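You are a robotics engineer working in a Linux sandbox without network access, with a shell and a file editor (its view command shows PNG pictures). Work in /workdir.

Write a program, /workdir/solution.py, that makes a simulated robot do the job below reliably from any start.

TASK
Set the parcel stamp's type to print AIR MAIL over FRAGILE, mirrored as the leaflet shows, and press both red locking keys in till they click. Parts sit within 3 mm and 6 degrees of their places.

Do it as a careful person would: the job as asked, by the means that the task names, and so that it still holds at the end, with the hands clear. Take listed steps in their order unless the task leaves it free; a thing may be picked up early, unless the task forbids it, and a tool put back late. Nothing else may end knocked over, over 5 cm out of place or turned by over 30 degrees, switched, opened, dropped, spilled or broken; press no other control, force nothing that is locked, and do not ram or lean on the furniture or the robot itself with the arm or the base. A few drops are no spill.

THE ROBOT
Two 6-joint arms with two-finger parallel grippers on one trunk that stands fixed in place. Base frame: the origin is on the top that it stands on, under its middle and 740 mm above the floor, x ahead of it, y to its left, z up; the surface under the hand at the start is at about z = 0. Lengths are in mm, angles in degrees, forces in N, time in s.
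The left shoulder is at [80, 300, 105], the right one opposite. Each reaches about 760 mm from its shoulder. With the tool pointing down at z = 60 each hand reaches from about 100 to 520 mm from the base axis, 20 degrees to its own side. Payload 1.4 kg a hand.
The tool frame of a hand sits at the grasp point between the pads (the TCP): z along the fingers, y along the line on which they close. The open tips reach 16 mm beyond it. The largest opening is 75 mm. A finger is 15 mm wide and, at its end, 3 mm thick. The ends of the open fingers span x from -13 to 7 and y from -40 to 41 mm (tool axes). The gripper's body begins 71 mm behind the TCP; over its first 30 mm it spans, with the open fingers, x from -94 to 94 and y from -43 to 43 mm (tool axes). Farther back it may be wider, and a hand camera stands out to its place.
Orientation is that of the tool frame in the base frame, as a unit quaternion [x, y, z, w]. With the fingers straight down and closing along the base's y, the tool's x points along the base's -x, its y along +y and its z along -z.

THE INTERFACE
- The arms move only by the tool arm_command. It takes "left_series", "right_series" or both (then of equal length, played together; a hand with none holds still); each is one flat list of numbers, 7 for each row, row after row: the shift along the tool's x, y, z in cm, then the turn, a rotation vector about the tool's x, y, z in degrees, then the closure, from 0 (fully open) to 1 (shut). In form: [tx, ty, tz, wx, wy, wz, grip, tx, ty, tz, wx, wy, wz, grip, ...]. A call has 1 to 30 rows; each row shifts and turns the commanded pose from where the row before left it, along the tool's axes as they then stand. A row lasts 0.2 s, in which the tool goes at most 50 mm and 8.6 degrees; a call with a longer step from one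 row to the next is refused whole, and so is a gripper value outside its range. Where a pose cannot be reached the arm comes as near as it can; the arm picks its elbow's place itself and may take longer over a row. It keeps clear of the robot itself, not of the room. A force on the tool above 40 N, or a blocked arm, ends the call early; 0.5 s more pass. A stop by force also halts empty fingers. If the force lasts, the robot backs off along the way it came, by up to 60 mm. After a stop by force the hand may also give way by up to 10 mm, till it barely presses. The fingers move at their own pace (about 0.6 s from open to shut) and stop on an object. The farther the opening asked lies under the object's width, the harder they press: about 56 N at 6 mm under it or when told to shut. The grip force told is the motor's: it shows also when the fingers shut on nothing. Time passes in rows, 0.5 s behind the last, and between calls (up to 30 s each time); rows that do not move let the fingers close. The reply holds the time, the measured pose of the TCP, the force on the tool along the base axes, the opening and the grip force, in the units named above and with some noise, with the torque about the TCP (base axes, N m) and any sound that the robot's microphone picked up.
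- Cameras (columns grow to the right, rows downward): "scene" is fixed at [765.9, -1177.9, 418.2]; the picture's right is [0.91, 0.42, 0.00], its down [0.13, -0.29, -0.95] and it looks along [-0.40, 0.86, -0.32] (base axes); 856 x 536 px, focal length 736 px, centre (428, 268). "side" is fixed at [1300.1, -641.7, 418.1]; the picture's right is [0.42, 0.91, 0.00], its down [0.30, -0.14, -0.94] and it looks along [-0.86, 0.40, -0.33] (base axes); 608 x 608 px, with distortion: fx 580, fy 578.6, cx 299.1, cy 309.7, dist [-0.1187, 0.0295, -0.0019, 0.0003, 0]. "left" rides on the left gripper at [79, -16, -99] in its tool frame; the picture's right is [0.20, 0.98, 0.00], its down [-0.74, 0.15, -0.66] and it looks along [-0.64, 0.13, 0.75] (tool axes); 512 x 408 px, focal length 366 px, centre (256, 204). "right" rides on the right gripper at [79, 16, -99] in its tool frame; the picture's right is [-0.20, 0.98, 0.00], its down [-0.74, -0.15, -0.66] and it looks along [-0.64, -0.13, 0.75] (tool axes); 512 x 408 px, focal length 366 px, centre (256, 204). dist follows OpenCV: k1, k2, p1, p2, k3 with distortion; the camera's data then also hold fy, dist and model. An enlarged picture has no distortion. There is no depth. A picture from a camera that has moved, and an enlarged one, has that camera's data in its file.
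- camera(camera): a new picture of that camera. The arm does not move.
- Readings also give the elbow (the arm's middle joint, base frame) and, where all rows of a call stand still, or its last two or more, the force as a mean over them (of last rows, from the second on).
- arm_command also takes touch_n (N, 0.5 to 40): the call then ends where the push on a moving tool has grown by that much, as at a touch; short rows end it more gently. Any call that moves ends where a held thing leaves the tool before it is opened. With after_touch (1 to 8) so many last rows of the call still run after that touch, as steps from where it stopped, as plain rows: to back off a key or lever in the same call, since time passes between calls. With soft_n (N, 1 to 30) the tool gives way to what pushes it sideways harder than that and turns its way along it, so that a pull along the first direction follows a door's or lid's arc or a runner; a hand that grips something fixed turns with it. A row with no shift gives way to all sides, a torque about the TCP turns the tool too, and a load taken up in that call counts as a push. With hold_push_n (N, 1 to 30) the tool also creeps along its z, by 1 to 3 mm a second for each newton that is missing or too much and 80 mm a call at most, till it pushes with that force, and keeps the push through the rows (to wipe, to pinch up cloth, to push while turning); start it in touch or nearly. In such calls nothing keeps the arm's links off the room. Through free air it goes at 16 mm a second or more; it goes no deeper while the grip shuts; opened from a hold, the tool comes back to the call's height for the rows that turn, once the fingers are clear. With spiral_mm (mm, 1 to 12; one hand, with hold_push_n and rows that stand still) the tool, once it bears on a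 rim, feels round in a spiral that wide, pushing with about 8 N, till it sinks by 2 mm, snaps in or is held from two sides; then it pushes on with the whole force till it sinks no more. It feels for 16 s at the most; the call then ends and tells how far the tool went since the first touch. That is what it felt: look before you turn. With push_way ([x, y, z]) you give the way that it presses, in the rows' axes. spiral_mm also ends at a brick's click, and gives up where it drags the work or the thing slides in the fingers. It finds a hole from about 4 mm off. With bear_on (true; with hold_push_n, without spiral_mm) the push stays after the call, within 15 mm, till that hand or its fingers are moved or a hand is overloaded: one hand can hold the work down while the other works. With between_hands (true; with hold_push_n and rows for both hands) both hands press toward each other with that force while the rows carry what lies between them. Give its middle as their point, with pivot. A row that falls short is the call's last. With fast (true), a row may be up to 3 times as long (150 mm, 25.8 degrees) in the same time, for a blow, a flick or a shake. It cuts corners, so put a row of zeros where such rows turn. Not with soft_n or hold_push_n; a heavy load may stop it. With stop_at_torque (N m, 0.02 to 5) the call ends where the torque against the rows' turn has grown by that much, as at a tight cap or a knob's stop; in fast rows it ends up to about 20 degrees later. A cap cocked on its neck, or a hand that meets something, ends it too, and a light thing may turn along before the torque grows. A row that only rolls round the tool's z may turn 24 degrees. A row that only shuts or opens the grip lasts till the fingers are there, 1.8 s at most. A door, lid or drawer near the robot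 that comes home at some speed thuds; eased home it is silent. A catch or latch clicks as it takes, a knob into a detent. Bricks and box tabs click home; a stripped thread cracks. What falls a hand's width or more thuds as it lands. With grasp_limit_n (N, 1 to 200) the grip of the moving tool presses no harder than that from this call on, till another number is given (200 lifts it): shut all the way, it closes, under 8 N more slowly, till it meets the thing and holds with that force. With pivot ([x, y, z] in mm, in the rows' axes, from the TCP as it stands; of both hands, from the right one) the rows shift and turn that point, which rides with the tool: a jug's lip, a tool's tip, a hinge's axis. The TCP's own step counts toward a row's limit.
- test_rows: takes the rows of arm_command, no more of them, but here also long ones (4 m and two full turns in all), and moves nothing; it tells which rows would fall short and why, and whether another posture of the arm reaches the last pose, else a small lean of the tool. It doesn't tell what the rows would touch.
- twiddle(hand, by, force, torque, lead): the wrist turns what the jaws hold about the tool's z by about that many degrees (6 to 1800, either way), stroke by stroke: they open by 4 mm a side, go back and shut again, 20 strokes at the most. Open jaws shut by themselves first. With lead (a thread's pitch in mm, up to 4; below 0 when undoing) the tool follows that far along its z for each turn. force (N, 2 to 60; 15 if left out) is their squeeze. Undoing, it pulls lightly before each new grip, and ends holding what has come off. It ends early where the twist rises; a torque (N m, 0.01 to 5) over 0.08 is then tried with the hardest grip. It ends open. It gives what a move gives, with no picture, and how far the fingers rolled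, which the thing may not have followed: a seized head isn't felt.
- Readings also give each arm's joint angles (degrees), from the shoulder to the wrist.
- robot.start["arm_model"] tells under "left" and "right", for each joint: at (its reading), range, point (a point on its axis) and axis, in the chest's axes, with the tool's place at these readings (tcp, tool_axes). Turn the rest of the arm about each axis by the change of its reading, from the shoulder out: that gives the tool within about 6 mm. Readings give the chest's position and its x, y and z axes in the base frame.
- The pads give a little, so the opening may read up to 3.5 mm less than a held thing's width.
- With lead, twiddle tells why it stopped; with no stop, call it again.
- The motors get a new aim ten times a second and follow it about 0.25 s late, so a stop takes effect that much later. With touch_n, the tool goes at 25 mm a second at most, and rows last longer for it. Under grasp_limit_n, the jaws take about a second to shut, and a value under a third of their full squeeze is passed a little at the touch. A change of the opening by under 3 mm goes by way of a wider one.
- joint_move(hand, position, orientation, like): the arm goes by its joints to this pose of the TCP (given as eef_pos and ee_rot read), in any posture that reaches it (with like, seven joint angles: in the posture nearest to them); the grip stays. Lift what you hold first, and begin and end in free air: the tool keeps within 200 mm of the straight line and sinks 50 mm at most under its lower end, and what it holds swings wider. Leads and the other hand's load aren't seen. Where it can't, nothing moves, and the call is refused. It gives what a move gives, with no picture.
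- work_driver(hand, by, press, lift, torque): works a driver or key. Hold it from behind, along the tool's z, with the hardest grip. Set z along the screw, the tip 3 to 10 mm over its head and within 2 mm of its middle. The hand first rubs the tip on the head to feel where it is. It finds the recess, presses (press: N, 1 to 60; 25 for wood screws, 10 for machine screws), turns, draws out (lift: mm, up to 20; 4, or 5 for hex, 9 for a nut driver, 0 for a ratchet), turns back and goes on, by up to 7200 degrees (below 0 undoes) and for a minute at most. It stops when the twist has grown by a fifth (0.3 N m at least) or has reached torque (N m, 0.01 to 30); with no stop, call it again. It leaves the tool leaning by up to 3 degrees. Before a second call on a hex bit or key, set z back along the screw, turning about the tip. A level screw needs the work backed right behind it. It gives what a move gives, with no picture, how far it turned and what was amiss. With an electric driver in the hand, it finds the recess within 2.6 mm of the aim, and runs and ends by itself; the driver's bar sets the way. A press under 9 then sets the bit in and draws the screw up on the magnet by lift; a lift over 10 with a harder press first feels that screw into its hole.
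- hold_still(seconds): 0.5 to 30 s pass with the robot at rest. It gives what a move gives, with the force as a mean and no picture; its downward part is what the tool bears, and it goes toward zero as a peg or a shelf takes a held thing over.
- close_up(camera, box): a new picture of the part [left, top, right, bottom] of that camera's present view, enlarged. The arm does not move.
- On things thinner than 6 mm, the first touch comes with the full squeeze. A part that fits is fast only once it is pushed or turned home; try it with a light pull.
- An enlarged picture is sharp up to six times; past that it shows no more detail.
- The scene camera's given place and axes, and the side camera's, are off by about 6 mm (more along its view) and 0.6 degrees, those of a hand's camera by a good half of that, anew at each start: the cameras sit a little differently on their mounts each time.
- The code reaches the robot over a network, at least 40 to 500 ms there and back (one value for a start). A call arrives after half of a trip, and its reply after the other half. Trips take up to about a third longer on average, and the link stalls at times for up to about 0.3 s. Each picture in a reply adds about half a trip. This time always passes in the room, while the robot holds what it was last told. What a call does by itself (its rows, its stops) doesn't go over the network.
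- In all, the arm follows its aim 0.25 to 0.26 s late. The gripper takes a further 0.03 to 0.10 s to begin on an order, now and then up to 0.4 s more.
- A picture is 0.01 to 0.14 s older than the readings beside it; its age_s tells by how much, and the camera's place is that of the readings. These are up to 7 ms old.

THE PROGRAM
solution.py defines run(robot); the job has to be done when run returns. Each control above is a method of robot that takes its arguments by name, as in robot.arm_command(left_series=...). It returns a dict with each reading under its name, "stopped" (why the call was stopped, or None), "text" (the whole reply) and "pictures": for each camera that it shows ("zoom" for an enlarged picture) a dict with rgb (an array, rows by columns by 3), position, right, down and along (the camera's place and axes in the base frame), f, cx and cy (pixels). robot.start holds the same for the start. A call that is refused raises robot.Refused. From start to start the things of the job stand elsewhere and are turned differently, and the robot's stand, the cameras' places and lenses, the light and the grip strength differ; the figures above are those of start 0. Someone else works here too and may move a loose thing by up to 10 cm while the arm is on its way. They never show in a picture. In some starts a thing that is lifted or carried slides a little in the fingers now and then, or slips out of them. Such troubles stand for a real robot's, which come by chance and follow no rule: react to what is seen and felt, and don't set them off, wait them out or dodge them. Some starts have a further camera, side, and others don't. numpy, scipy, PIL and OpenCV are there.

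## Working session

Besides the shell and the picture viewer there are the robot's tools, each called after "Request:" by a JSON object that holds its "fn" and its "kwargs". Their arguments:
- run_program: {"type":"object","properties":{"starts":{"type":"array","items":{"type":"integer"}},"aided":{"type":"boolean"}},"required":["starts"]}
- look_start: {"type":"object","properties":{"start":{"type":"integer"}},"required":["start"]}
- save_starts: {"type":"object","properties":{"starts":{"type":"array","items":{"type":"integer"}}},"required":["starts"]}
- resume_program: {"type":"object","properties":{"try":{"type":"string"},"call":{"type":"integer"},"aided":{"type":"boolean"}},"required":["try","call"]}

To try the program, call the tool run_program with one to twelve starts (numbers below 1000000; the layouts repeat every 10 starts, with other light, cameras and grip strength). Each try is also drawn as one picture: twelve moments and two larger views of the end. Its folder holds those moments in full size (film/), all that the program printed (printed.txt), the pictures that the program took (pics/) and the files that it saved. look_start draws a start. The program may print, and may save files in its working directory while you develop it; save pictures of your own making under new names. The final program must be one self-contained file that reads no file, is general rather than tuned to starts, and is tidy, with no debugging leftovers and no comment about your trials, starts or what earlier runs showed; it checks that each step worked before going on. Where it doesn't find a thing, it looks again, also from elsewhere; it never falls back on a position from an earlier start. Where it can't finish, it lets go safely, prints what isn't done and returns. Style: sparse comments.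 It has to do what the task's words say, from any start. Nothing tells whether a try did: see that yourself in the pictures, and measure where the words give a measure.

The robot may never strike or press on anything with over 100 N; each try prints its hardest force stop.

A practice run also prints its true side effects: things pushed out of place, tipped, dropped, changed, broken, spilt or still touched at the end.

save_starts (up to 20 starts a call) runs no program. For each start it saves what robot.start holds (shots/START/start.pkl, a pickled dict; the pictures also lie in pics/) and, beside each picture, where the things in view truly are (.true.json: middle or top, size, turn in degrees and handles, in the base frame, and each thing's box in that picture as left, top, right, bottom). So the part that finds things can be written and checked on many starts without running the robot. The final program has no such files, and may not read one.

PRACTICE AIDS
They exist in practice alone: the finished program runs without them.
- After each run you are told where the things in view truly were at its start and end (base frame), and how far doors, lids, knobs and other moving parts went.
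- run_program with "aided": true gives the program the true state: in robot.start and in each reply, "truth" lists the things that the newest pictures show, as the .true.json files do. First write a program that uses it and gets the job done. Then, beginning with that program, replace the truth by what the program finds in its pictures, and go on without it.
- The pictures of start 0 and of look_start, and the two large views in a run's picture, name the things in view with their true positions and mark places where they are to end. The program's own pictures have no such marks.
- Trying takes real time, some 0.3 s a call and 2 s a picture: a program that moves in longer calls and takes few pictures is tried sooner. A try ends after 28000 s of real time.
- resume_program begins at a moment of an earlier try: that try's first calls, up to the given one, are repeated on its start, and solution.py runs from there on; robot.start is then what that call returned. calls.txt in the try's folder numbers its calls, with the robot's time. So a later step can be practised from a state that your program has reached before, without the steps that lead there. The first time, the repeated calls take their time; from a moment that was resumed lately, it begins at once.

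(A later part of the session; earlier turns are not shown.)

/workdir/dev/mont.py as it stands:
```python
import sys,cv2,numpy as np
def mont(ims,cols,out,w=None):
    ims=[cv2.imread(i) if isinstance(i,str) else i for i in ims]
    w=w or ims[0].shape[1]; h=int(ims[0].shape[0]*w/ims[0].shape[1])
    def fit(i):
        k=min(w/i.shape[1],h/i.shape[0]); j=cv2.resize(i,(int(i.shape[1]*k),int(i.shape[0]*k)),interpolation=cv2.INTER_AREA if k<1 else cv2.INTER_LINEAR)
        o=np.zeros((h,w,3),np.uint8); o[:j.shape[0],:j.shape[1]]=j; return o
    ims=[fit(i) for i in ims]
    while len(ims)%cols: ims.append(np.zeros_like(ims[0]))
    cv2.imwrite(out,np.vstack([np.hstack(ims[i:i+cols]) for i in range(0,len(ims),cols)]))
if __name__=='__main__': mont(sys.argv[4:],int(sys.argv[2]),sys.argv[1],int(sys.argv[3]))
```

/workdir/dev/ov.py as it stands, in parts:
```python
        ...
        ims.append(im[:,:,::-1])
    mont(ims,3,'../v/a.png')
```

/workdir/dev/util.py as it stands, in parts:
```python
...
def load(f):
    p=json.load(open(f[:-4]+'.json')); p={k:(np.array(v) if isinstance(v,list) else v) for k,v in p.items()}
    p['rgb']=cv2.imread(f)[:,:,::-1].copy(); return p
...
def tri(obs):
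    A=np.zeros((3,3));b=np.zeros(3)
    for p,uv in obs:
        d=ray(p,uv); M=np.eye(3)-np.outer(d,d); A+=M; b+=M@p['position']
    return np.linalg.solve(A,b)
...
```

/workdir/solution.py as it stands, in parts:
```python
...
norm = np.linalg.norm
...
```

Request:
{"fn": "run_program", "kwargs": {"starts": [180,181,182,183,184,185,186,187,188,189]}}

```text
start 180: the program ran to its end; ended at 1560 s after 1333 calls; force stops 0; side effects: none; picture: runs/059_start180/film.png
truly, at the start (base frame, mm): letter a type block middle [100.0, -38.0, 12.0], turned -82.0 degrees; letter a type block middle [325.0, 181.0, 12.0], turned 74.0 degrees; letter a type block middle [253.0, -107.0, 21.0], turned -69.0 degrees; letter i type block middle [236.0, -297.0, 12.0], turned 5.0 degrees; letter i type block middle [384.0, -64.0, 12.0], turned 125.0 degrees; letter i type block middle [363.0, -385.0, 12.0], turned 8.0 degrees; letter r type block middle [736.0, -264.0, 12.0], turned -28.0 degrees; letter r type block middle [354.0, -463.0, 12.0], turned 149.0 degrees; blank type block middle [416.0, -588.0, 11.0], turned -126.0 degrees; letter m type block middle [330.0, -331.0, 12.0], turned 155.0 degrees; letter l type block middle [457.0, -196.0, 12.0], turned -30.0 degrees; letter l type block middle [612.0, -231.0, 12.0], turned -49.0 degrees; letter f type block middle [64.0, -161.0, 12.0], turned -7.0 degrees; letter g type block middle [65.0, -82.0, 12.0], turned -13.0 degrees; letter e type block middle [142.0, 84.0, 12.0], turned -81.0 degrees; locking key middle [508.0, -342.0, 10.0], turned -2.0 degrees
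truly, at the end (base frame, mm): letter a type block middle [387.0, -224.0, 80.0], turned -45.0 degrees; letter a type block middle [388.0, -281.0, 80.0], turned -45.0 degrees; letter a type block middle [444.0, -282.0, 80.0], turned -45.0 degrees; letter i type block middle [433.0, -271.0, 80.0], turned -45.0 degrees; letter i type block middle [375.0, -213.0, 80.0], turned -45.0 degrees; letter i type block middle [365.0, -257.0, 80.0], turned -45.0 degrees; letter r type block middle [400.0, -293.0, 80.0], turned -45.0 degrees; letter r type block middle [421.0, -260.0, 80.0], turned -45.0 degrees; blank type block middle [409.0, -247.0, 79.0], turned 135.0 degrees; letter m type block middle [398.0, -236.0, 80.0], turned -45.0 degrees; letter l type block middle [364.0, -202.0, 80.0], turned -45.0 degrees; letter l type block middle [353.0, -246.0, 80.0], turned -45.0 degrees; letter f type block middle [411.0, -304.0, 80.0], turned -45.0 degrees; letter g type block middle [377.0, -270.0, 80.0], turned -45.0 degrees; letter e type block middle [342.0, -235.0, 80.0], turned -45.0 degrees; locking key middle [353.0, -191.0, 78.0], turned -45.0 degrees

start 181: the program ran to its end; ended at 1654 s after 1131 calls; force stops 0; side effects: none; picture: runs/059_start181/film.png
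truly, at the start (base frame, mm): letter a type block middle [233.0, 146.0, 12.0], turned -30.0 degrees; letter a type block middle [373.0, -110.0, 12.0], turned 35.0 degrees; letter a type block middle [190.0, -348.0, 12.0], turned 138.0 degrees; letter i type block middle [307.0, -130.0, 12.0], turned 113.0 degrees; letter i type block middle [66.0, -88.0, 12.0], turned -75.0 degrees; letter i type block middle [275.0, -288.0, 12.0], turned -112.0 degrees; letter r type block middle [384.0, -473.0, 12.0], turned -6.0 degrees; letter r type block middle [470.0, -241.0, 12.0], turned -114.0 degrees; blank type block middle [423.0, -437.0, 11.0], turned -64.0 degrees; letter m type block middle [557.0, -299.0, 12.0], turned 178.0 degrees; letter l type block middle [719.0, -268.0, 12.0], turned -13.0 degrees; letter l type block middle [574.0, -237.0, 12.0], turned 107.0 degrees; letter f type block middle [497.0, -131.0, 12.0], turned -9.0 degrees; letter g type block middle [423.0, -157.0, 12.0], turned -164.0 degrees; letter e type block middle [393.0, -64.0, 12.0], turned -85.0 degrees; locking key middle [497.0, -370.0, 10.0], turned -104.0 degrees
truly, at the end (base frame, mm): letter a type block middle [388.0, -281.0, 80.0], turned -45.0 degrees; letter a type block middle [444.0, -281.0, 80.0], turned -46.0 degrees; letter a type block middle [387.0, -224.0, 80.0], turned -45.0 degrees; letter i type block middle [375.0, -212.0, 80.0], turned -45.0 degrees; letter i type block middle [365.0, -257.0, 80.0], turned 135.0 degrees; letter i type block middle [432.0, -269.0, 80.0], turned 135.0 degrees; letter r type block middle [400.0, -292.0, 80.0], turned -45.0 degrees; letter r type block middle [421.0, -258.0, 80.0], turned -45.0 degrees; blank type block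 middle [409.0, -247.0, 79.0], turned -45.0 degrees; letter m type block middle [398.0, -235.0, 80.0], turned -45.0 degrees; letter l type block middle [354.0, -246.0, 80.0], turned -45.0 degrees; letter l type block middle [364.0, -201.0, 80.0], turned -45.0 degrees; letter f type block middle [411.0, -303.0, 80.0], turned -46.0 degrees; letter g type block middle [376.0, -268.0, 80.0], turned -45.0 degrees; letter e type block middle [342.0, -235.0, 80.0], turned -45.0 degrees; locking key middle [331.0, -224.0, 78.0], turned -45.0 degrees

start 182: the program ran to its end; ended at 1438 s after 1162 calls; force stops 0; side effects: none; picture: runs/059_start182/film.png
truly, at the start (base frame, mm): letter a type block middle [349.0, 30.0, 12.0], turned 157.0 degrees; letter a type block middle [334.0, -106.0, 12.0], turned 34.0 degrees; letter a type block middle [137.0, -168.0, 12.0], turned -65.0 degrees; letter i type block middle [267.0, -306.0, 12.0], turned -128.0 degrees; letter i type block middle [278.0, -172.0, 12.0], turned 158.0 degrees; letter i type block middle [364.0, -364.0, 12.0], turned 33.0 degrees; letter r type block middle [763.0, -520.0, 12.0], turned 51.0 degrees; letter r type block middle [428.0, -580.0, 12.0], turned -161.0 degrees; blank type block middle [369.0, -578.0, 11.0], turned -72.0 degrees; letter m type block middle [589.0, -278.0, 12.0], turned -148.0 degrees; letter l type block middle [312.0, -397.0, 12.0], turned 35.0 degrees; letter l type block middle [545.0, -291.0, 12.0], turned -41.0 degrees; letter f type block middle [463.0, -92.0, 12.0], turned -50.0 degrees; letter g type block middle [473.0, -187.0, 12.0], turned -91.0 degrees; letter e type block middle [128.0, 12.0, 12.0], turned -47.0 degrees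; locking key middle [494.0, -360.0, 10.0], turned -108.0 degrees
truly, at the end (base frame, mm): letter a type block middle [388.0, -282.0, 80.0], turned -45.0 degrees; letter a type block middle [444.0, -283.0, 80.0], turned -45.0 degrees; letter a type block middle [386.0, -225.0, 80.0], turned -45.0 degrees; letter i type block middle [433.0, -271.0, 80.0], turned 135.0 degrees; letter i type block middle [364.0, -258.0, 80.0], turned 135.0 degrees; letter i type block middle [374.0, -214.0, 80.0], turned -45.0 degrees; letter r type block middle [399.0, -293.0, 80.0], turned -45.0 degrees; letter r type block middle [421.0, -260.0, 80.0], turned -45.0 degrees; blank type block middle [409.0, -247.0, 79.0], turned -45.0 degrees; letter m type block middle [397.0, -236.0, 80.0], turned -45.0 degrees; letter l type block middle [363.0, -202.0, 80.0], turned -45.0 degrees; letter l type block middle [353.0, -247.0, 80.0], turned -45.0 degrees; letter f type block middle [410.0, -305.0, 80.0], turned -45.0 degrees; letter g type block middle [377.0, -271.0, 80.0], turned -45.0 degrees; letter e type block middle [342.0, -235.0, 80.0], turned -45.0 degrees; locking key middle [353.0, -191.0, 78.0], turned 135.0 degrees

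start 183: the program ran to its end; ended at 1204 s after 1008 calls; force stops 0; side effects: none; picture: runs/059_start183/film.png
truly, at the start (base frame, mm): letter a type block middle [284.0, -174.0, 12.0], turned -60.0 degrees; letter a type block middle [230.0, -187.0, 12.0], turned -129.0 degrees; letter a type block middle [352.0, -179.0, 12.0], turned -128.0 degrees; letter i type block middle [165.0, -451.0, 12.0], turned 31.0 degrees; letter i type block middle [220.0, 13.0, 12.0], turned -70.0 degrees; letter i type block middle [130.0, 58.0, 12.0], turned -124.0 degrees; letter r type block middle [662.0, -556.0, 12.0], turned 134.0 degrees; letter r type block middle [339.0, -627.0, 12.0], turned -105.0 degrees; blank type block middle [213.0, -396.0, 11.0], turned -75.0 degrees; letter m type block middle [349.0, -473.0, 12.0], turned 29.0 degrees; letter l type block middle [483.0, -290.0, 12.0], turned 83.0 degrees; letter l type block middle [387.0, -244.0, 12.0], turned 130.0 degrees; letter f type block middle [290.0, 3.0, 12.0], turned -21.0 degrees; letter g type block middle [254.0, -39.0, 12.0], turned -142.0 degrees; letter e type block middle [321.0, -108.0, 12.0], turned 76.0 degrees; locking key middle [395.0, -575.0, 10.0], turned -69.0 degrees
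truly, at the end (base frame, mm): letter a type block middle [315.0, -295.0, 80.0], turned -45.0 degrees; letter a type block middle [317.0, -352.0, 80.0], turned -45.0 degrees; letter a type block middle [373.0, -354.0, 80.0], turned -45.0 degrees; letter i type block middle [304.0, -284.0, 80.0], turned 135.0 degrees; letter i type block middle [362.0, -342.0, 80.0], turned 135.0 degrees; letter i type block middle [294.0, -329.0, 80.0], turned 135.0 degrees; letter r type block middle [328.0, -364.0, 80.0], turned -45.0 degrees; letter r type block middle [350.0, -331.0, 80.0], turned -45.0 degrees; blank type block middle [338.0, -318.0, 79.0], turned -45.0 degrees; letter m type block middle [326.0, -307.0, 80.0], turned -45.0 degrees; letter l type block middle [282.0, -318.0, 80.0], turned -45.0 degrees; letter l type block middle [292.0, -273.0, 80.0], turned -45.0 degrees; letter f type block middle [339.0, -375.0, 80.0], turned -45.0 degrees; letter g type block middle [306.0, -341.0, 80.0], turned -45.0 degrees; letter e type block middle [271.0, -306.0, 80.0], turned -45.0 degrees; locking key middle [260.0, -295.0, 78.0], turned -45.0 degrees

start 184: the program ran to its end; ended at 1269 s after 1216 calls; force stops 0; side effects: none; picture: runs/059_start184/film.png
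truly, at the start (base frame, mm): letter a type block middle [498.0, -216.0, 12.0], turned -64.0 degrees; letter a type block middle [438.0, -171.0, 12.0], turned 53.0 degrees; letter a type block middle [553.0, -229.0, 12.0], turned 66.0 degrees; letter i type block middle [260.0, -195.0, 12.0], turned 177.0 degrees; letter i type block middle [179.0, -217.0, 12.0], turned -110.0 degrees; letter i type block middle [110.0, -216.0, 12.0], turned -132.0 degrees; letter r type block middle [534.0, -371.0, 12.0], turned 110.0 degrees; letter r type block middle [329.0, -327.0, 12.0], turned -49.0 degrees; blank type block middle [784.0, -253.0, 11.0], turned -161.0 degrees; letter m type block middle [461.0, -495.0, 12.0], turned -28.0 degrees; letter l type block middle [314.0, -131.0, 12.0], turned 163.0 degrees; letter l type block middle [547.0, -290.0, 12.0], turned -179.0 degrees; letter f type block middle [139.0, 69.0, 12.0], turned -7.0 degrees; letter g type block middle [498.0, -90.0, 12.0], turned 147.0 degrees; letter e type block middle [210.0, -297.0, 12.0], turned 179.0 degrees; locking key middle [756.0, -370.0, 10.0], turned 81.0 degrees
truly, at the end (base frame, mm): letter a type block middle [387.0, -224.0, 80.0], turned -46.0 degrees; letter a type block middle [444.0, -282.0, 80.0], turned -45.0 degrees; letter a type block middle [388.0, -281.0, 80.0], turned -45.0 degrees; letter i type block middle [432.0, -271.0, 80.0], turned 135.0 degrees; letter i type block middle [375.0, -213.0, 80.0], turned -46.0 degrees; letter i type block middle [365.0, -257.0, 80.0], turned 135.0 degrees; letter r type block middle [400.0, -293.0, 80.0], turned -45.0 degrees; letter r type block middle [421.0, -259.0, 80.0], turned -45.0 degrees; blank type block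 middle [409.0, -247.0, 79.0], turned 135.0 degrees; letter m type block middle [398.0, -236.0, 80.0], turned -45.0 degrees; letter l type block middle [364.0, -201.0, 80.0], turned -45.0 degrees; letter l type block middle [353.0, -246.0, 80.0], turned -45.0 degrees; letter f type block middle [411.0, -304.0, 80.0], turned -45.0 degrees; letter g type block middle [377.0, -270.0, 80.0], turned -45.0 degrees; letter e type block middle [342.0, -234.0, 80.0], turned -45.0 degrees; locking key middle [331.0, -224.0, 78.0], turned -45.0 degrees

start 185: the program ran to its end; ended at 1753 s after 1194 calls; force stops 0; side effects: none; picture: runs/059_start185/film.png
truly, at the start (base frame, mm): letter a type block middle [346.0, -35.0, 12.0], turned 9.0 degrees; letter a type block middle [461.0, -182.0, 12.0], turned 28.0 degrees; letter a type block middle [254.0, -335.0, 12.0], turned -66.0 degrees; letter i type block middle [359.0, 42.0, 12.0], turned -74.0 degrees; letter i type block middle [272.0, 27.0, 12.0], turned -41.0 degrees; letter i type block middle [255.0, -253.0, 12.0], turned -10.0 degrees; letter r type block middle [497.0, -236.0, 12.0], turned 163.0 degrees; letter r type block middle [400.0, -464.0, 12.0], turned -103.0 degrees; blank type block middle [747.0, -307.0, 11.0], turned -46.0 degrees; letter m type block middle [505.0, -464.0, 8.0], turned -137.0 degrees; letter l type block middle [651.0, -584.0, 8.0], turned 102.0 degrees; letter l type block middle [611.0, -241.0, 12.0], turned 113.0 degrees; letter f type block middle [204.0, 94.0, 12.0], turned -129.0 degrees; letter g type block middle [224.0, -156.0, 10.0], turned -127.0 degrees; letter e type block middle [369.0, -81.0, 12.0], turned -82.0 degrees; locking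 key middle [535.0, -539.0, 10.0], turned -15.0 degrees
truly, at the end (base frame, mm): letter a type block middle [388.0, -281.0, 80.0], turned -45.0 degrees; letter a type block middle [444.0, -282.0, 80.0], turned -45.0 degrees; letter a type block middle [386.0, -224.0, 80.0], turned -45.0 degrees; letter i type block middle [375.0, -213.0, 80.0], turned 135.0 degrees; letter i type block middle [364.0, -257.0, 80.0], turned -45.0 degrees; letter i type block middle [433.0, -271.0, 80.0], turned -45.0 degrees; letter r type block middle [421.0, -260.0, 80.0], turned -46.0 degrees; letter r type block middle [400.0, -293.0, 80.0], turned -45.0 degrees; blank type block middle [410.0, -248.0, 79.0], turned -47.0 degrees; letter m type block middle [398.0, -236.0, 80.0], turned -45.0 degrees; letter l type block middle [353.0, -246.0, 80.0], turned -45.0 degrees; letter l type block middle [364.0, -202.0, 80.0], turned -45.0 degrees; letter f type block middle [411.0, -304.0, 80.0], turned -45.0 degrees; letter g type block middle [377.0, -270.0, 80.0], turned -45.0 degrees; letter e type block middle [341.0, -235.0, 80.0], turned -45.0 degrees; locking key middle [331.0, -224.0, 78.0], turned -45.0 degrees

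start 186: the program ran to its end; ended at 1315 s after 1205 calls; force stops 0; side effects: none; picture: runs/059_start186/film.png
truly, at the start (base frame, mm): letter a type block middle [474.0, -158.0, 12.0], turned 106.0 degrees; letter a type block middle [92.0, 90.0, 12.0], turned -106.0 degrees; letter a type block middle [129.0, -201.0, 12.0], turned -35.0 degrees; letter i type block middle [265.0, 62.0, 12.0], turned 43.0 degrees; letter i type block middle [263.0, -338.0, 12.0], turned -5.0 degrees; letter i type block middle [164.0, 29.0, 8.0], turned -58.0 degrees; letter r type block middle [543.0, -606.0, 12.0], turned 90.0 degrees; letter r type block middle [578.0, -371.0, 21.0], turned -3.0 degrees; blank type block middle [491.0, -553.0, 11.0], turned 119.0 degrees; letter m type block middle [580.0, -298.0, 12.0], turned -143.0 degrees; letter l type block middle [322.0, -356.0, 12.0], turned -7.0 degrees; letter l type block middle [696.0, -244.0, 12.0], turned -10.0 degrees; letter f type block middle [407.0, -128.0, 12.0], turned -135.0 degrees; letter g type block middle [360.0, -121.0, 12.0], turned 56.0 degrees; letter e type block middle [263.0, -263.0, 12.0], turned -154.0 degrees; locking key middle [363.0, -434.0, 10.0], turned -155.0 degrees
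truly, at the end (base frame, mm): letter a type block middle [444.0, -282.0, 80.0], turned -45.0 degrees; letter a type block middle [388.0, -281.0, 80.0], turned -45.0 degrees; letter a type block middle [386.0, -225.0, 80.0], turned -45.0 degrees; letter i type block middle [375.0, -213.0, 80.0], turned -45.0 degrees; letter i type block middle [433.0, -271.0, 80.0], turned -45.0 degrees; letter i type block middle [364.0, -257.0, 80.0], turned -45.0 degrees; letter r type block middle [400.0, -292.0, 80.0], turned -45.0 degrees; letter r type block middle [422.0, -259.0, 80.0], turned -45.0 degrees; blank type block middle [409.0, -247.0, 79.0], turned 135.0 degrees; letter m type block middle [398.0, -235.0, 80.0], turned -45.0 degrees; letter l type block middle [363.0, -202.0, 80.0], turned -45.0 degrees; letter l type block middle [353.0, -246.0, 80.0], turned -45.0 degrees; letter f type block middle [411.0, -304.0, 80.0], turned -45.0 degrees; letter g type block middle [377.0, -270.0, 80.0], turned -46.0 degrees; letter e type block middle [342.0, -235.0, 80.0], turned -45.0 degrees; locking key middle [353.0, -191.0, 78.0], turned 135.0 degrees

start 187: the program ran to its end; ended at 1598 s after 1016 calls; force stops 0; side effects: none; picture: runs/059_start187/film.png
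truly, at the start (base frame, mm): letter a type block middle [295.0, -121.0, 12.0], turned -149.0 degrees; letter a type block middle [261.0, -380.0, 12.0], turned -102.0 degrees; letter a type block middle [221.0, -310.0, 12.0], turned -49.0 degrees; letter i type block middle [123.0, 94.0, 12.0], turned -42.0 degrees; letter i type block middle [393.0, -105.0, 12.0], turned -28.0 degrees; letter i type block middle [44.0, -140.0, 12.0], turned 131.0 degrees; letter r type block middle [450.0, -316.0, 12.0], turned 12.0 degrees; letter r type block middle [533.0, -254.0, 12.0], turned -10.0 degrees; blank type block middle [618.0, -291.0, 11.0], turned -83.0 degrees; letter m type block middle [466.0, -132.0, 12.0], turned 143.0 degrees; letter l type block middle [358.0, -389.0, 12.0], turned 64.0 degrees; letter l type block middle [404.0, -186.0, 12.0], turned 89.0 degrees; letter f type block middle [366.0, -145.0, 12.0], turned -50.0 degrees; letter g type block middle [79.0, 62.0, 12.0], turned 134.0 degrees; letter e type block middle [47.0, -114.0, 10.0], turned -26.0 degrees; locking key middle [622.0, -608.0, 10.0], turned 3.0 degrees
truly, at the end (base frame, mm): letter a type block middle [318.0, -281.0, 80.0], turned -45.0 degrees; letter a type block middle [374.0, -282.0, 80.0], turned -45.0 degrees; letter a type block middle [316.0, -224.0, 80.0], turned -45.0 degrees; letter i type block middle [294.0, -258.0, 80.0], turned 135.0 degrees; letter i type block middle [362.0, -271.0, 80.0], turned -45.0 degrees; letter i type block middle [304.0, -213.0, 80.0], turned -45.0 degrees; letter r type block middle [351.0, -260.0, 80.0], turned -45.0 degrees; letter r type block middle [329.0, -293.0, 80.0], turned -45.0 degrees; blank type block middle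 [338.0, -247.0, 79.0], turned -45.0 degrees; letter m type block middle [327.0, -235.0, 80.0], turned -45.0 degrees; letter l type block middle [283.0, -246.0, 80.0], turned -46.0 degrees; letter l type block middle [293.0, -202.0, 80.0], turned -45.0 degrees; letter f type block middle [340.0, -304.0, 80.0], turned -45.0 degrees; letter g type block middle [305.0, -269.0, 80.0], turned -45.0 degrees; letter e type block middle [271.0, -235.0, 80.0], turned -46.0 degrees; locking key middle [261.0, -224.0, 78.0], turned 134.0 degrees

start 188: the program ran to its end; ended at 1471 s after 1023 calls; force stops 0; side effects: none; picture: runs/059_start188/film.png
truly, at the start (base frame, mm): letter a type block middle [415.0, -71.0, 12.0], turned -22.0 degrees; letter a type block middle [153.0, -152.0, 12.0], turned -106.0 degrees; letter a type block middle [318.0, -151.0, 12.0], turned -139.0 degrees; letter i type block middle [368.0, -201.0, 12.0], turned -166.0 degrees; letter i type block middle [207.0, -164.0, 12.0], turned -138.0 degrees; letter r type block middle [320.0, -463.0, 12.0], turned -59.0 degrees; letter r type block middle [364.0, -406.0, 12.0], turned 76.0 degrees; blank type block middle [315.0, -198.0, 11.0], turned -89.0 degrees; letter m type block middle [369.0, -246.0, 12.0], turned -160.0 degrees; letter l type block middle [398.0, -368.0, 12.0], turned -172.0 degrees; letter l type block middle [202.0, -445.0, 12.0], turned -120.0 degrees; letter f type block middle [126.0, 95.0, 10.0], turned -102.0 degrees; letter g type block middle [467.0, -35.0, 12.0], turned 124.0 degrees; letter e type block middle [422.0, -16.0, 12.0], turned 137.0 degrees; locking key middle [87.0, -647.0, 10.0], turned -35.0 degrees; locking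 key middle [246.0, -438.0, 10.0], turned -31.0 degrees
truly, at the end (base frame, mm): letter a type block middle [225.0, -325.0, 80.0], turned -90.0 degrees; letter a type block middle [265.0, -283.0, 80.0], turned -90.0 degrees; letter a type block middle [264.0, -365.0, 80.0], turned -90.0 degrees; letter i type block middle [265.0, -267.0, 80.0], turned -90.0 degrees; letter i type block middle [225.0, -291.0, 80.0], turned -90.0 degrees; letter i type block middle [265.0, -349.0, 80.0], turned -90.0 degrees; letter r type block middle [226.0, -341.0, 80.0], turned -90.0 degrees; letter r type block middle [265.0, -333.0, 80.0], turned -90.0 degrees; blank type block middle [265.0, -316.0, 79.0], turned 90.0 degrees; letter m type block middle [265.0, -300.0, 80.0], turned -91.0 degrees; letter l type block middle [225.0, -275.0, 80.0], turned -90.0 degrees; letter l type block middle [265.0, -251.0, 80.0], turned -90.0 degrees; letter f type block middle [225.0, -357.0, 80.0], turned -90.0 degrees; letter g type block middle [226.0, -309.0, 80.0], turned -90.0 degrees; letter e type block middle [226.0, -259.0, 80.0], turned -90.0 degrees; locking key middle [226.0, -244.0, 78.0], turned 90.0 degrees

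start 189: the program ran to its end; ended at 1256 s after 1012 calls; force stops 0; side effects: none; picture: runs/059_start189/film.png
truly, at the start (base frame, mm): letter a type block middle [130.0, -19.0, 12.0], turned 118.0 degrees; letter a type block middle [145.0, -104.0, 12.0], turned -80.0 degrees; letter a type block middle [125.0, 140.0, 12.0], turned -94.0 degrees; letter i type block middle [259.0, -32.0, 12.0], turned -105.0 degrees; letter i type block middle [139.0, -186.0, 12.0], turned -10.0 degrees; letter i type block middle [346.0, -262.0, 12.0], turned 112.0 degrees; letter r type block middle [417.0, -172.0, 12.0], turned 118.0 degrees; letter r type block middle [409.0, -438.0, 12.0], turned -162.0 degrees; blank type block middle [272.0, -376.0, 11.0], turned -107.0 degrees; letter m type block middle [425.0, -276.0, 12.0], turned 177.0 degrees; letter l type block middle [377.0, -388.0, 12.0], turned 99.0 degrees; letter l type block middle [345.0, -302.0, 12.0], turned 123.0 degrees; letter f type block middle [255.0, 226.0, 12.0], turned 100.0 degrees; letter g type block middle [400.0, -214.0, 12.0], turned 54.0 degrees; letter e type block middle [333.0, -155.0, 12.0], turned -2.0 degrees; locking key middle [274.0, -552.0, 19.0], turned -27.0 degrees
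truly, at the end (base frame, mm): letter a type block middle [226.0, -225.0, 80.0], turned -90.0 degrees; letter a type block middle [265.0, -183.0, 80.0], turned -90.0 degrees; letter i type block middle [226.0, -191.0, 80.0], turned -90.0 degrees; letter i type block middle [265.0, -167.0, 80.0], turned -90.0 degrees; letter r type block middle [265.0, -232.0, 80.0], turned -90.0 degrees; letter r type block middle [226.0, -241.0, 80.0], turned -90.0 degrees; blank type block middle [265.0, -216.0, 79.0], turned -90.0 degrees; letter m type block middle [265.0, -199.0, 80.0], turned -90.0 degrees; letter l type block middle [226.0, -175.0, 80.0], turned -90.0 degrees; letter l type block middle [265.0, -151.0, 80.0], turned -90.0 degrees; letter f type block middle [226.0, -257.0, 80.0], turned -90.0 degrees; letter g type block middle [226.0, -207.0, 80.0], turned -90.0 degrees; letter e type block middle [226.0, -159.0, 80.0], turned -90.0 degrees; locking key middle [226.0, -144.0, 78.0], turned 90.0 degrees; locking key middle [265.0, -136.0, 78.0], turned -90.0 degrees; letter t type block middle [215.0, -572.0, 20.0], turned -103.0 degrees
```

View /workdir/runs/059_start189/film.png

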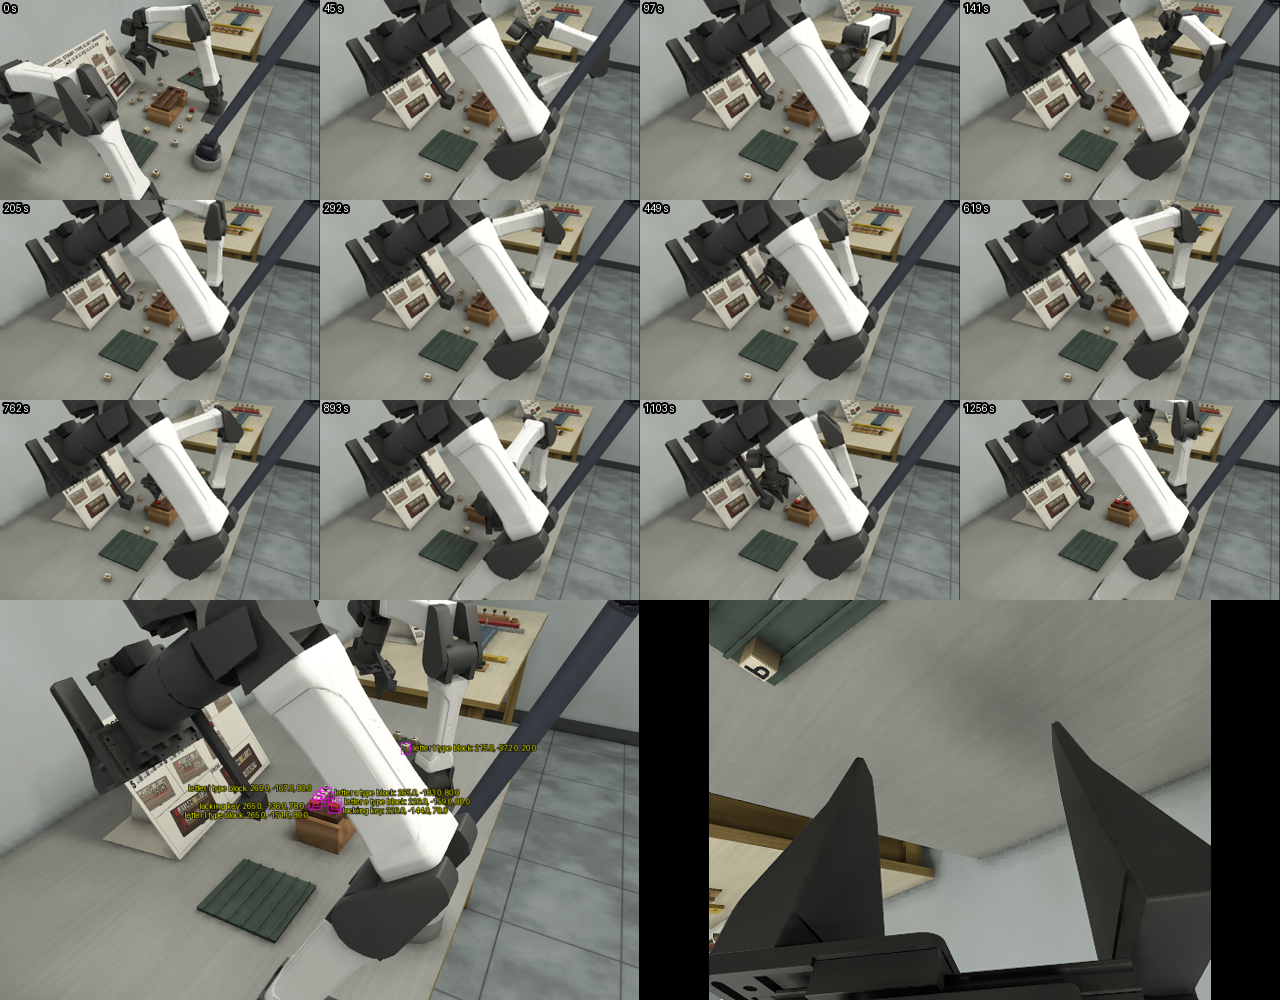

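```bash
cd /workdir; wc -c runs/059_start18*/printed.txt; ls runs/059_start189/film runs/059_start189; ls runs/059_start189/pics | sort -n | tail -8; python3 -c "
from PIL import Image; import glob
for f in sorted(glob.glob('runs/059_start18*/film/11*')): print(f,Image.open(f).size)"
```

```text
0 runs/059_start180/printed.txt
0 runs/059_start181/printed.txt
0 runs/059_start182/printed.txt
0 runs/059_start183/printed.txt
0 runs/059_start184/printed.txt
0 runs/059_start185/printed.txt
0 runs/059_start186/printed.txt
0 runs/059_start187/printed.txt
0 runs/059_start188/printed.txt
0 runs/059_start189/printed.txt
0 total
runs/059_start189:
calls.txt
film
film.png
pics
printed.txt
solution.py

runs/059_start189/film:
00_0s.png
01_45s.png
02_97s.png
03_141s.png
04_205s.png
05_292s.png
06_449s.png
07_619s.png
08_762s.png
09_893s.png
10_1103s.png
11_1256s.png
1028_zoom.json
1028_zoom.png
1042_zoom.json
1042_zoom.png
1047_zoom.json
1047_zoom.png
1061_zoom.json
1061_zoom.png
runs/059_start180/film/11_1560s.png (640, 400)
runs/059_start181/film/11_1654s.png (640, 400)
runs/059_start182/film/11_1438s.png (640, 400)
runs/059_start183/film/11_1204s.png (640, 400)
runs/059_start184/film/11_1269s.png (640, 400)
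runs/059_start185/film/11_1753s.png (640, 400)
runs/059_start186/film/11_1315s.png (640, 400)
runs/059_start187/film/11_1598s.png (640, 400)
runs/059_start188/film/11_1471s.png (640, 400)
runs/059_start189/film/11_1256s.png (640, 400)
```

```bash
cd /workdir/dev; python3 - <<'E'
import glob,cv2,numpy as np
from mont import mont
ims=[]
for s in range(180,190):
    F=sorted(glob.glob(f'../runs/059_start{s}/pics/*.png'),key=lambda f:int(f.split('/')[-1].split('_')[0]))
    im=cv2.imread(F[-1]); cv2.putText(im,str(s),(5,30),0,1,(0,255,255),2); ims.append(im)
mont(ims,4,'../v/a.png',420)
ims=[]
for s in range(180,190):
    im=cv2.imread(glob.glob(f'../runs/059_start{s}/film/11*')[0]); b,g,r=im.astype(int).transpose(2,0,1)
    m=((r-g>25)&(g-b>12)&(r>1.35*g)).astype(np.float32); m[:110]=0
    y,x=np.unravel_index(cv2.blur(m,(41,41)).argmax(),m.shape)
    c=im[max(0,y-70):y+50,max(0,x-75):x+75]; c=cv2.resize(c,(450,360),interpolation=cv2.INTER_CUBIC); cv2.putText(c,str(s),(5,30),0,1,(0,255,255),2); ims.append(c)
mont(ims,4,'../v/b.png',400)
E
```

```text
(no output)
```

View /workdir/v/a.png

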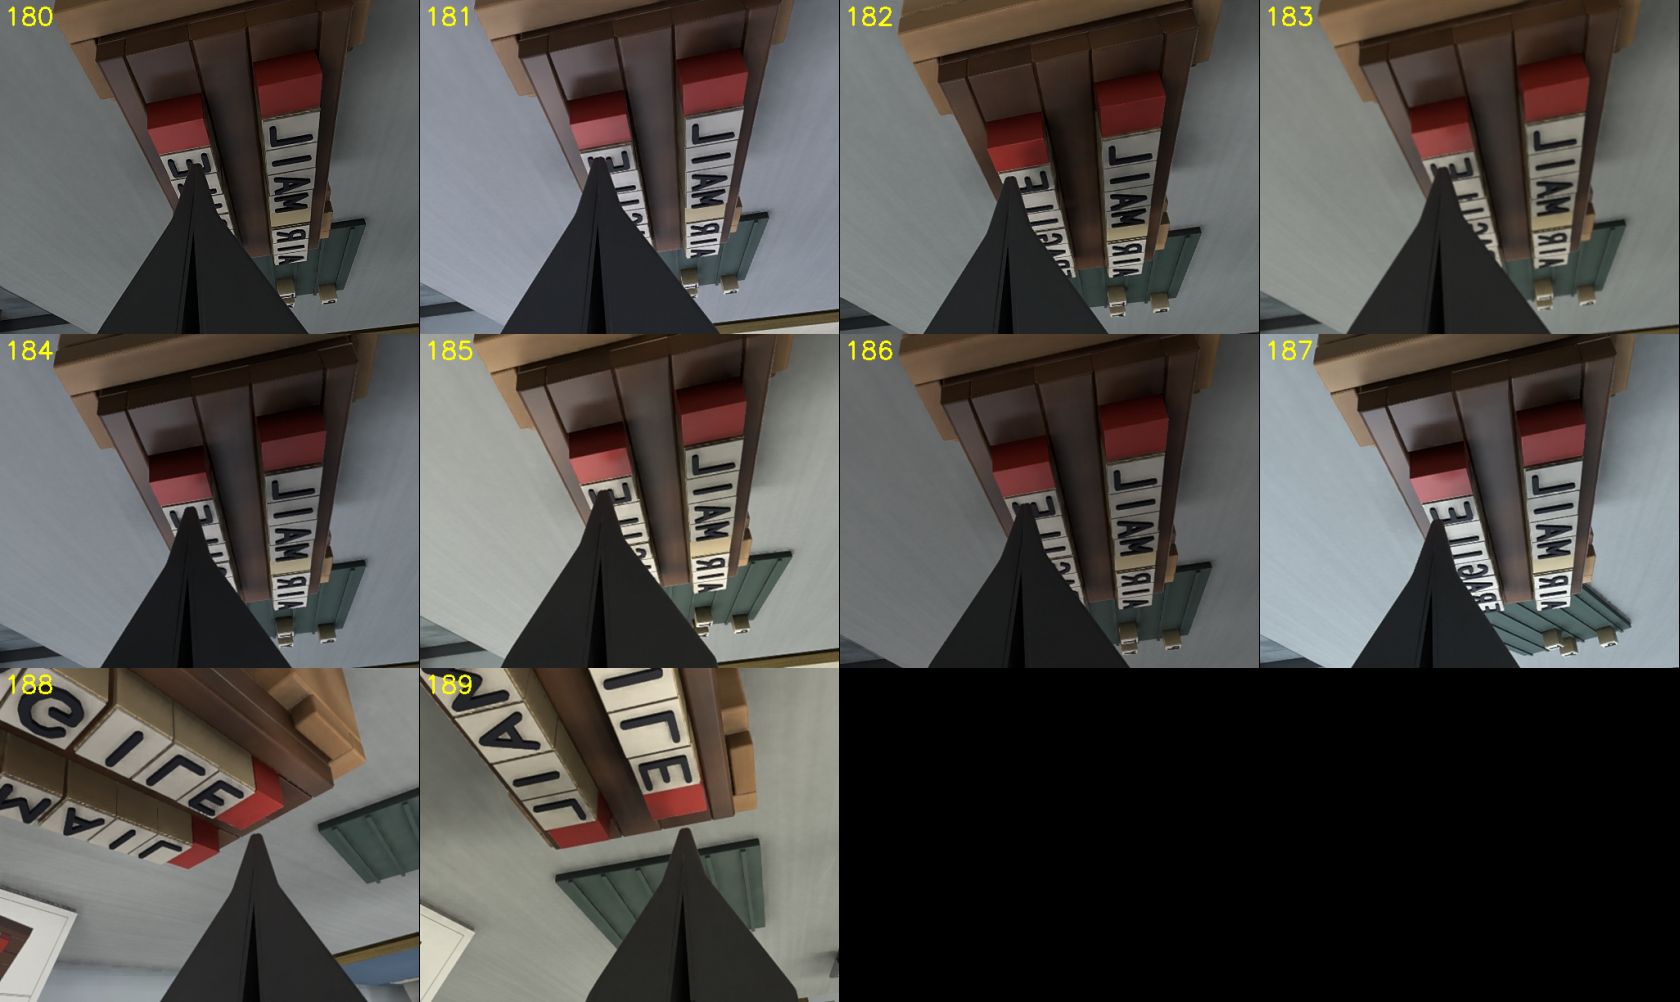

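View /workdir/v/b.png

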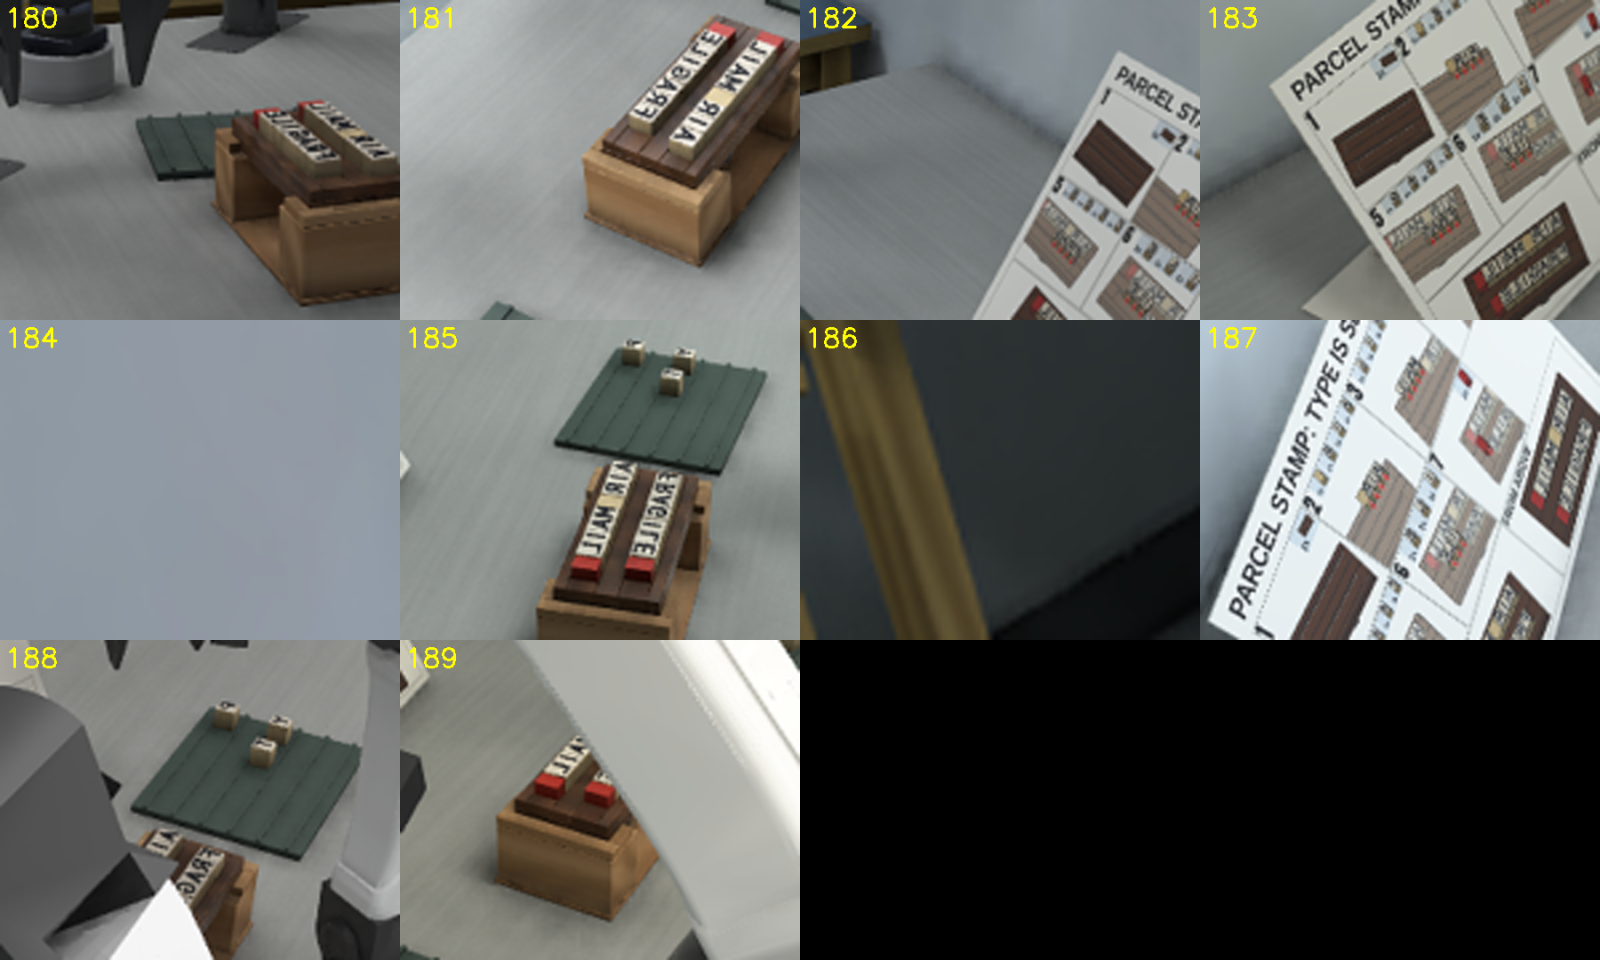

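```bash
cd /workdir/dev; python3 - <<'E'
import glob,cv2,json,numpy as np
from mont import mont
F=sorted(glob.glob('../runs/059_start189/pics/*.png'),key=lambda f:int(f.split('/')[-1].split('_')[0]))
from util import load
P=np.array([270,-257,90.]); ims=[]
for f in F[len(F)//2:]:
    d=load(f); r=P-d['position']; z=r@d['along']
    if z<40 or np.linalg.norm(r)>400: continue
    u=d['cx']+d['f']*(r@d['right'])/z; v=d['cy']+d['f']*(r@d['down'])/z; h,w=d['rgb'].shape[:2]
    if 30<u<w-30 and 30<v<h-30:
        im=cv2.imread(f); cv2.putText(im,f.split('/')[-1],(5,30),0,1,(0,255,255),2); ims.append(im)
print(len(ims)); mont(ims[-6:],3,'../v/a.png',450)
E
cd ..; cmp solution.py dev/final_059.py && cmp solution.py runs/059_start189/solution.py && echo identical; sed -n 1,25p solution.py; grep -n "#" solution.py | grep -v "# -----" | cut -c1-170 | sed 's/^\([0-9]*\):.*#/\1 #/'; grep -c . runs/059_start18*/calls.txt | head -3; grep -ih "thud\|left the\|slip\|stop" runs/059_start18*/calls.txt | sort | uniq -c | head
```

```text
11
identical
"""Sets a parcel stamp's type to AIR MAIL over FRAGILE and locks both rows, with the right arm."""
import contextlib
import copy
import itertools
import math
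import re

import cv2
import numpy as np
from scipy.ndimage import maximum_filter1d
from scipy.optimize import differential_evolution, least_squares
from scipy.spatial.transform import Rotation

norm = np.linalg.norm
UP = np.array([0., 0, 1])


# ---------------------------------------------------------------- geometry

def rot(vector):
    return cv2.Rodrigues(np.radians(np.asarray(vector, float)))[0]


def rotvec(R):
    return np.degrees(Rotation.from_matrix(R[:3, :3]).as_rotvec())
81 # the elbow is straight at 13.8, and unsteady near that
162 # boxes that may stand before what is fitted
315 # The stamp's frame lies in the middle of its top: x along the rows, y toward the long row.
318 # of the middle rail and the outer ones
319 # middle line, half length
509 # A part's frame lies in the middle of its body: x along the row, y toward its letter's head, z out of its face.
513 # a part's colour seems to reach this far beyond it
514 # profiles of edges
517 # mirrored, as on the type; T, Y and P are spares
554 # a key's gloss hides grazed faces
567 # the letter stands out over this edge
601 # set if it was last seen from afar
778 # it may rest on a rib or a rail
829 # z the way in which it may have slid
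965 # a key that is pushed aside springs out again
1078 # a line of sight, in the tool's axes, that passes well clear of the fingers
1081 # places right against the cradle
1092 # the parts that are set, in the stamp's frame
1164 # from here on, the aim makes up for the sag
1428 # only its wide side tells
1497 # the middle of the fingertips' end
1498 # its outline
1501 # the camera over the free channel, or the row
1502 # pitch on the camera's side, and on the other
1562 # else the foot does not show
1629 # an outline that is sure to be table
1631 # poses of the tool at which something went wrong
1698 # pressed at its near edge, a part tips over
1934 # each row from the end at the stamp's +x
1935 # mm that the arm bends, unread, for each newton
1937 # how far the aim may run ahead of the soft arm
1958 # the row in work, and whether it is closed up
1987 # the rails tell little else
2032 # the height shows poorly
2216 # the last two come of fits to useless pictures
2265 # if it was turned, it stood on that side
runs/059_start180/calls.txt:1333
runs/059_start181/calls.txt:1131
runs/059_start182/calls.txt:1162
```

View /workdir/v/a.png

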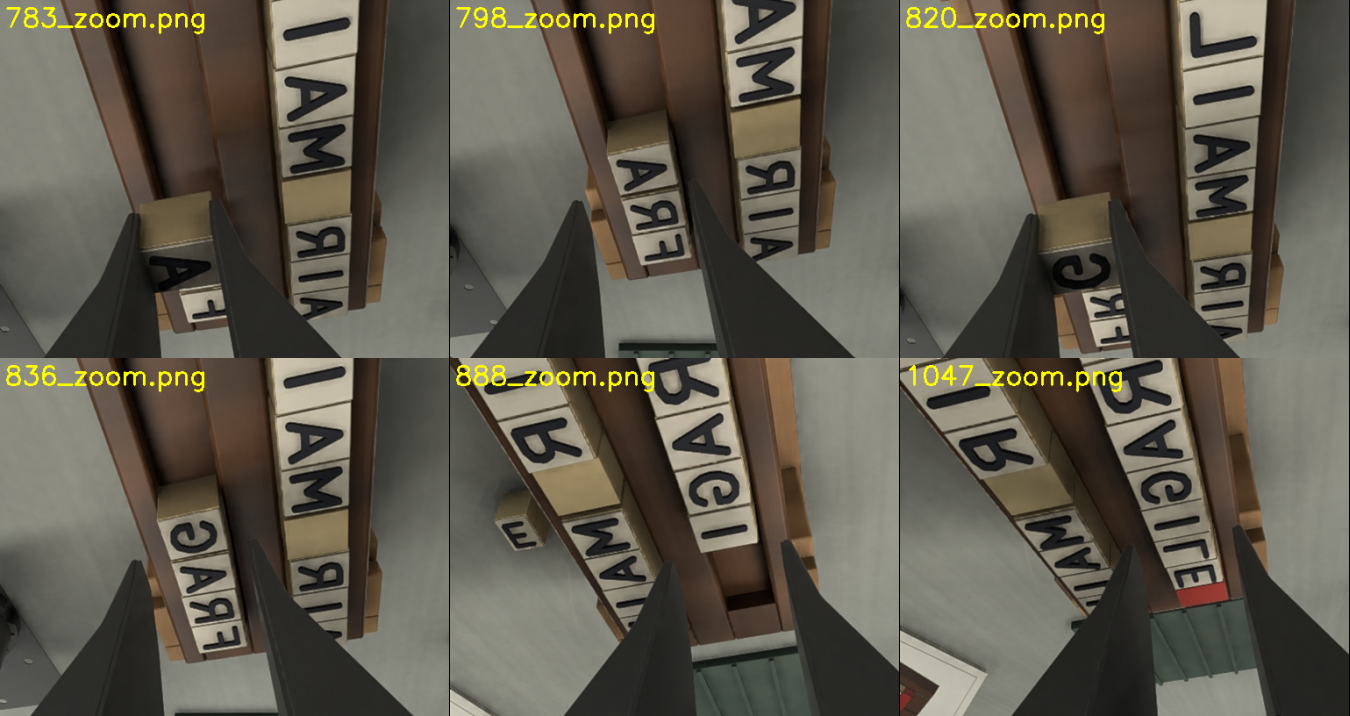

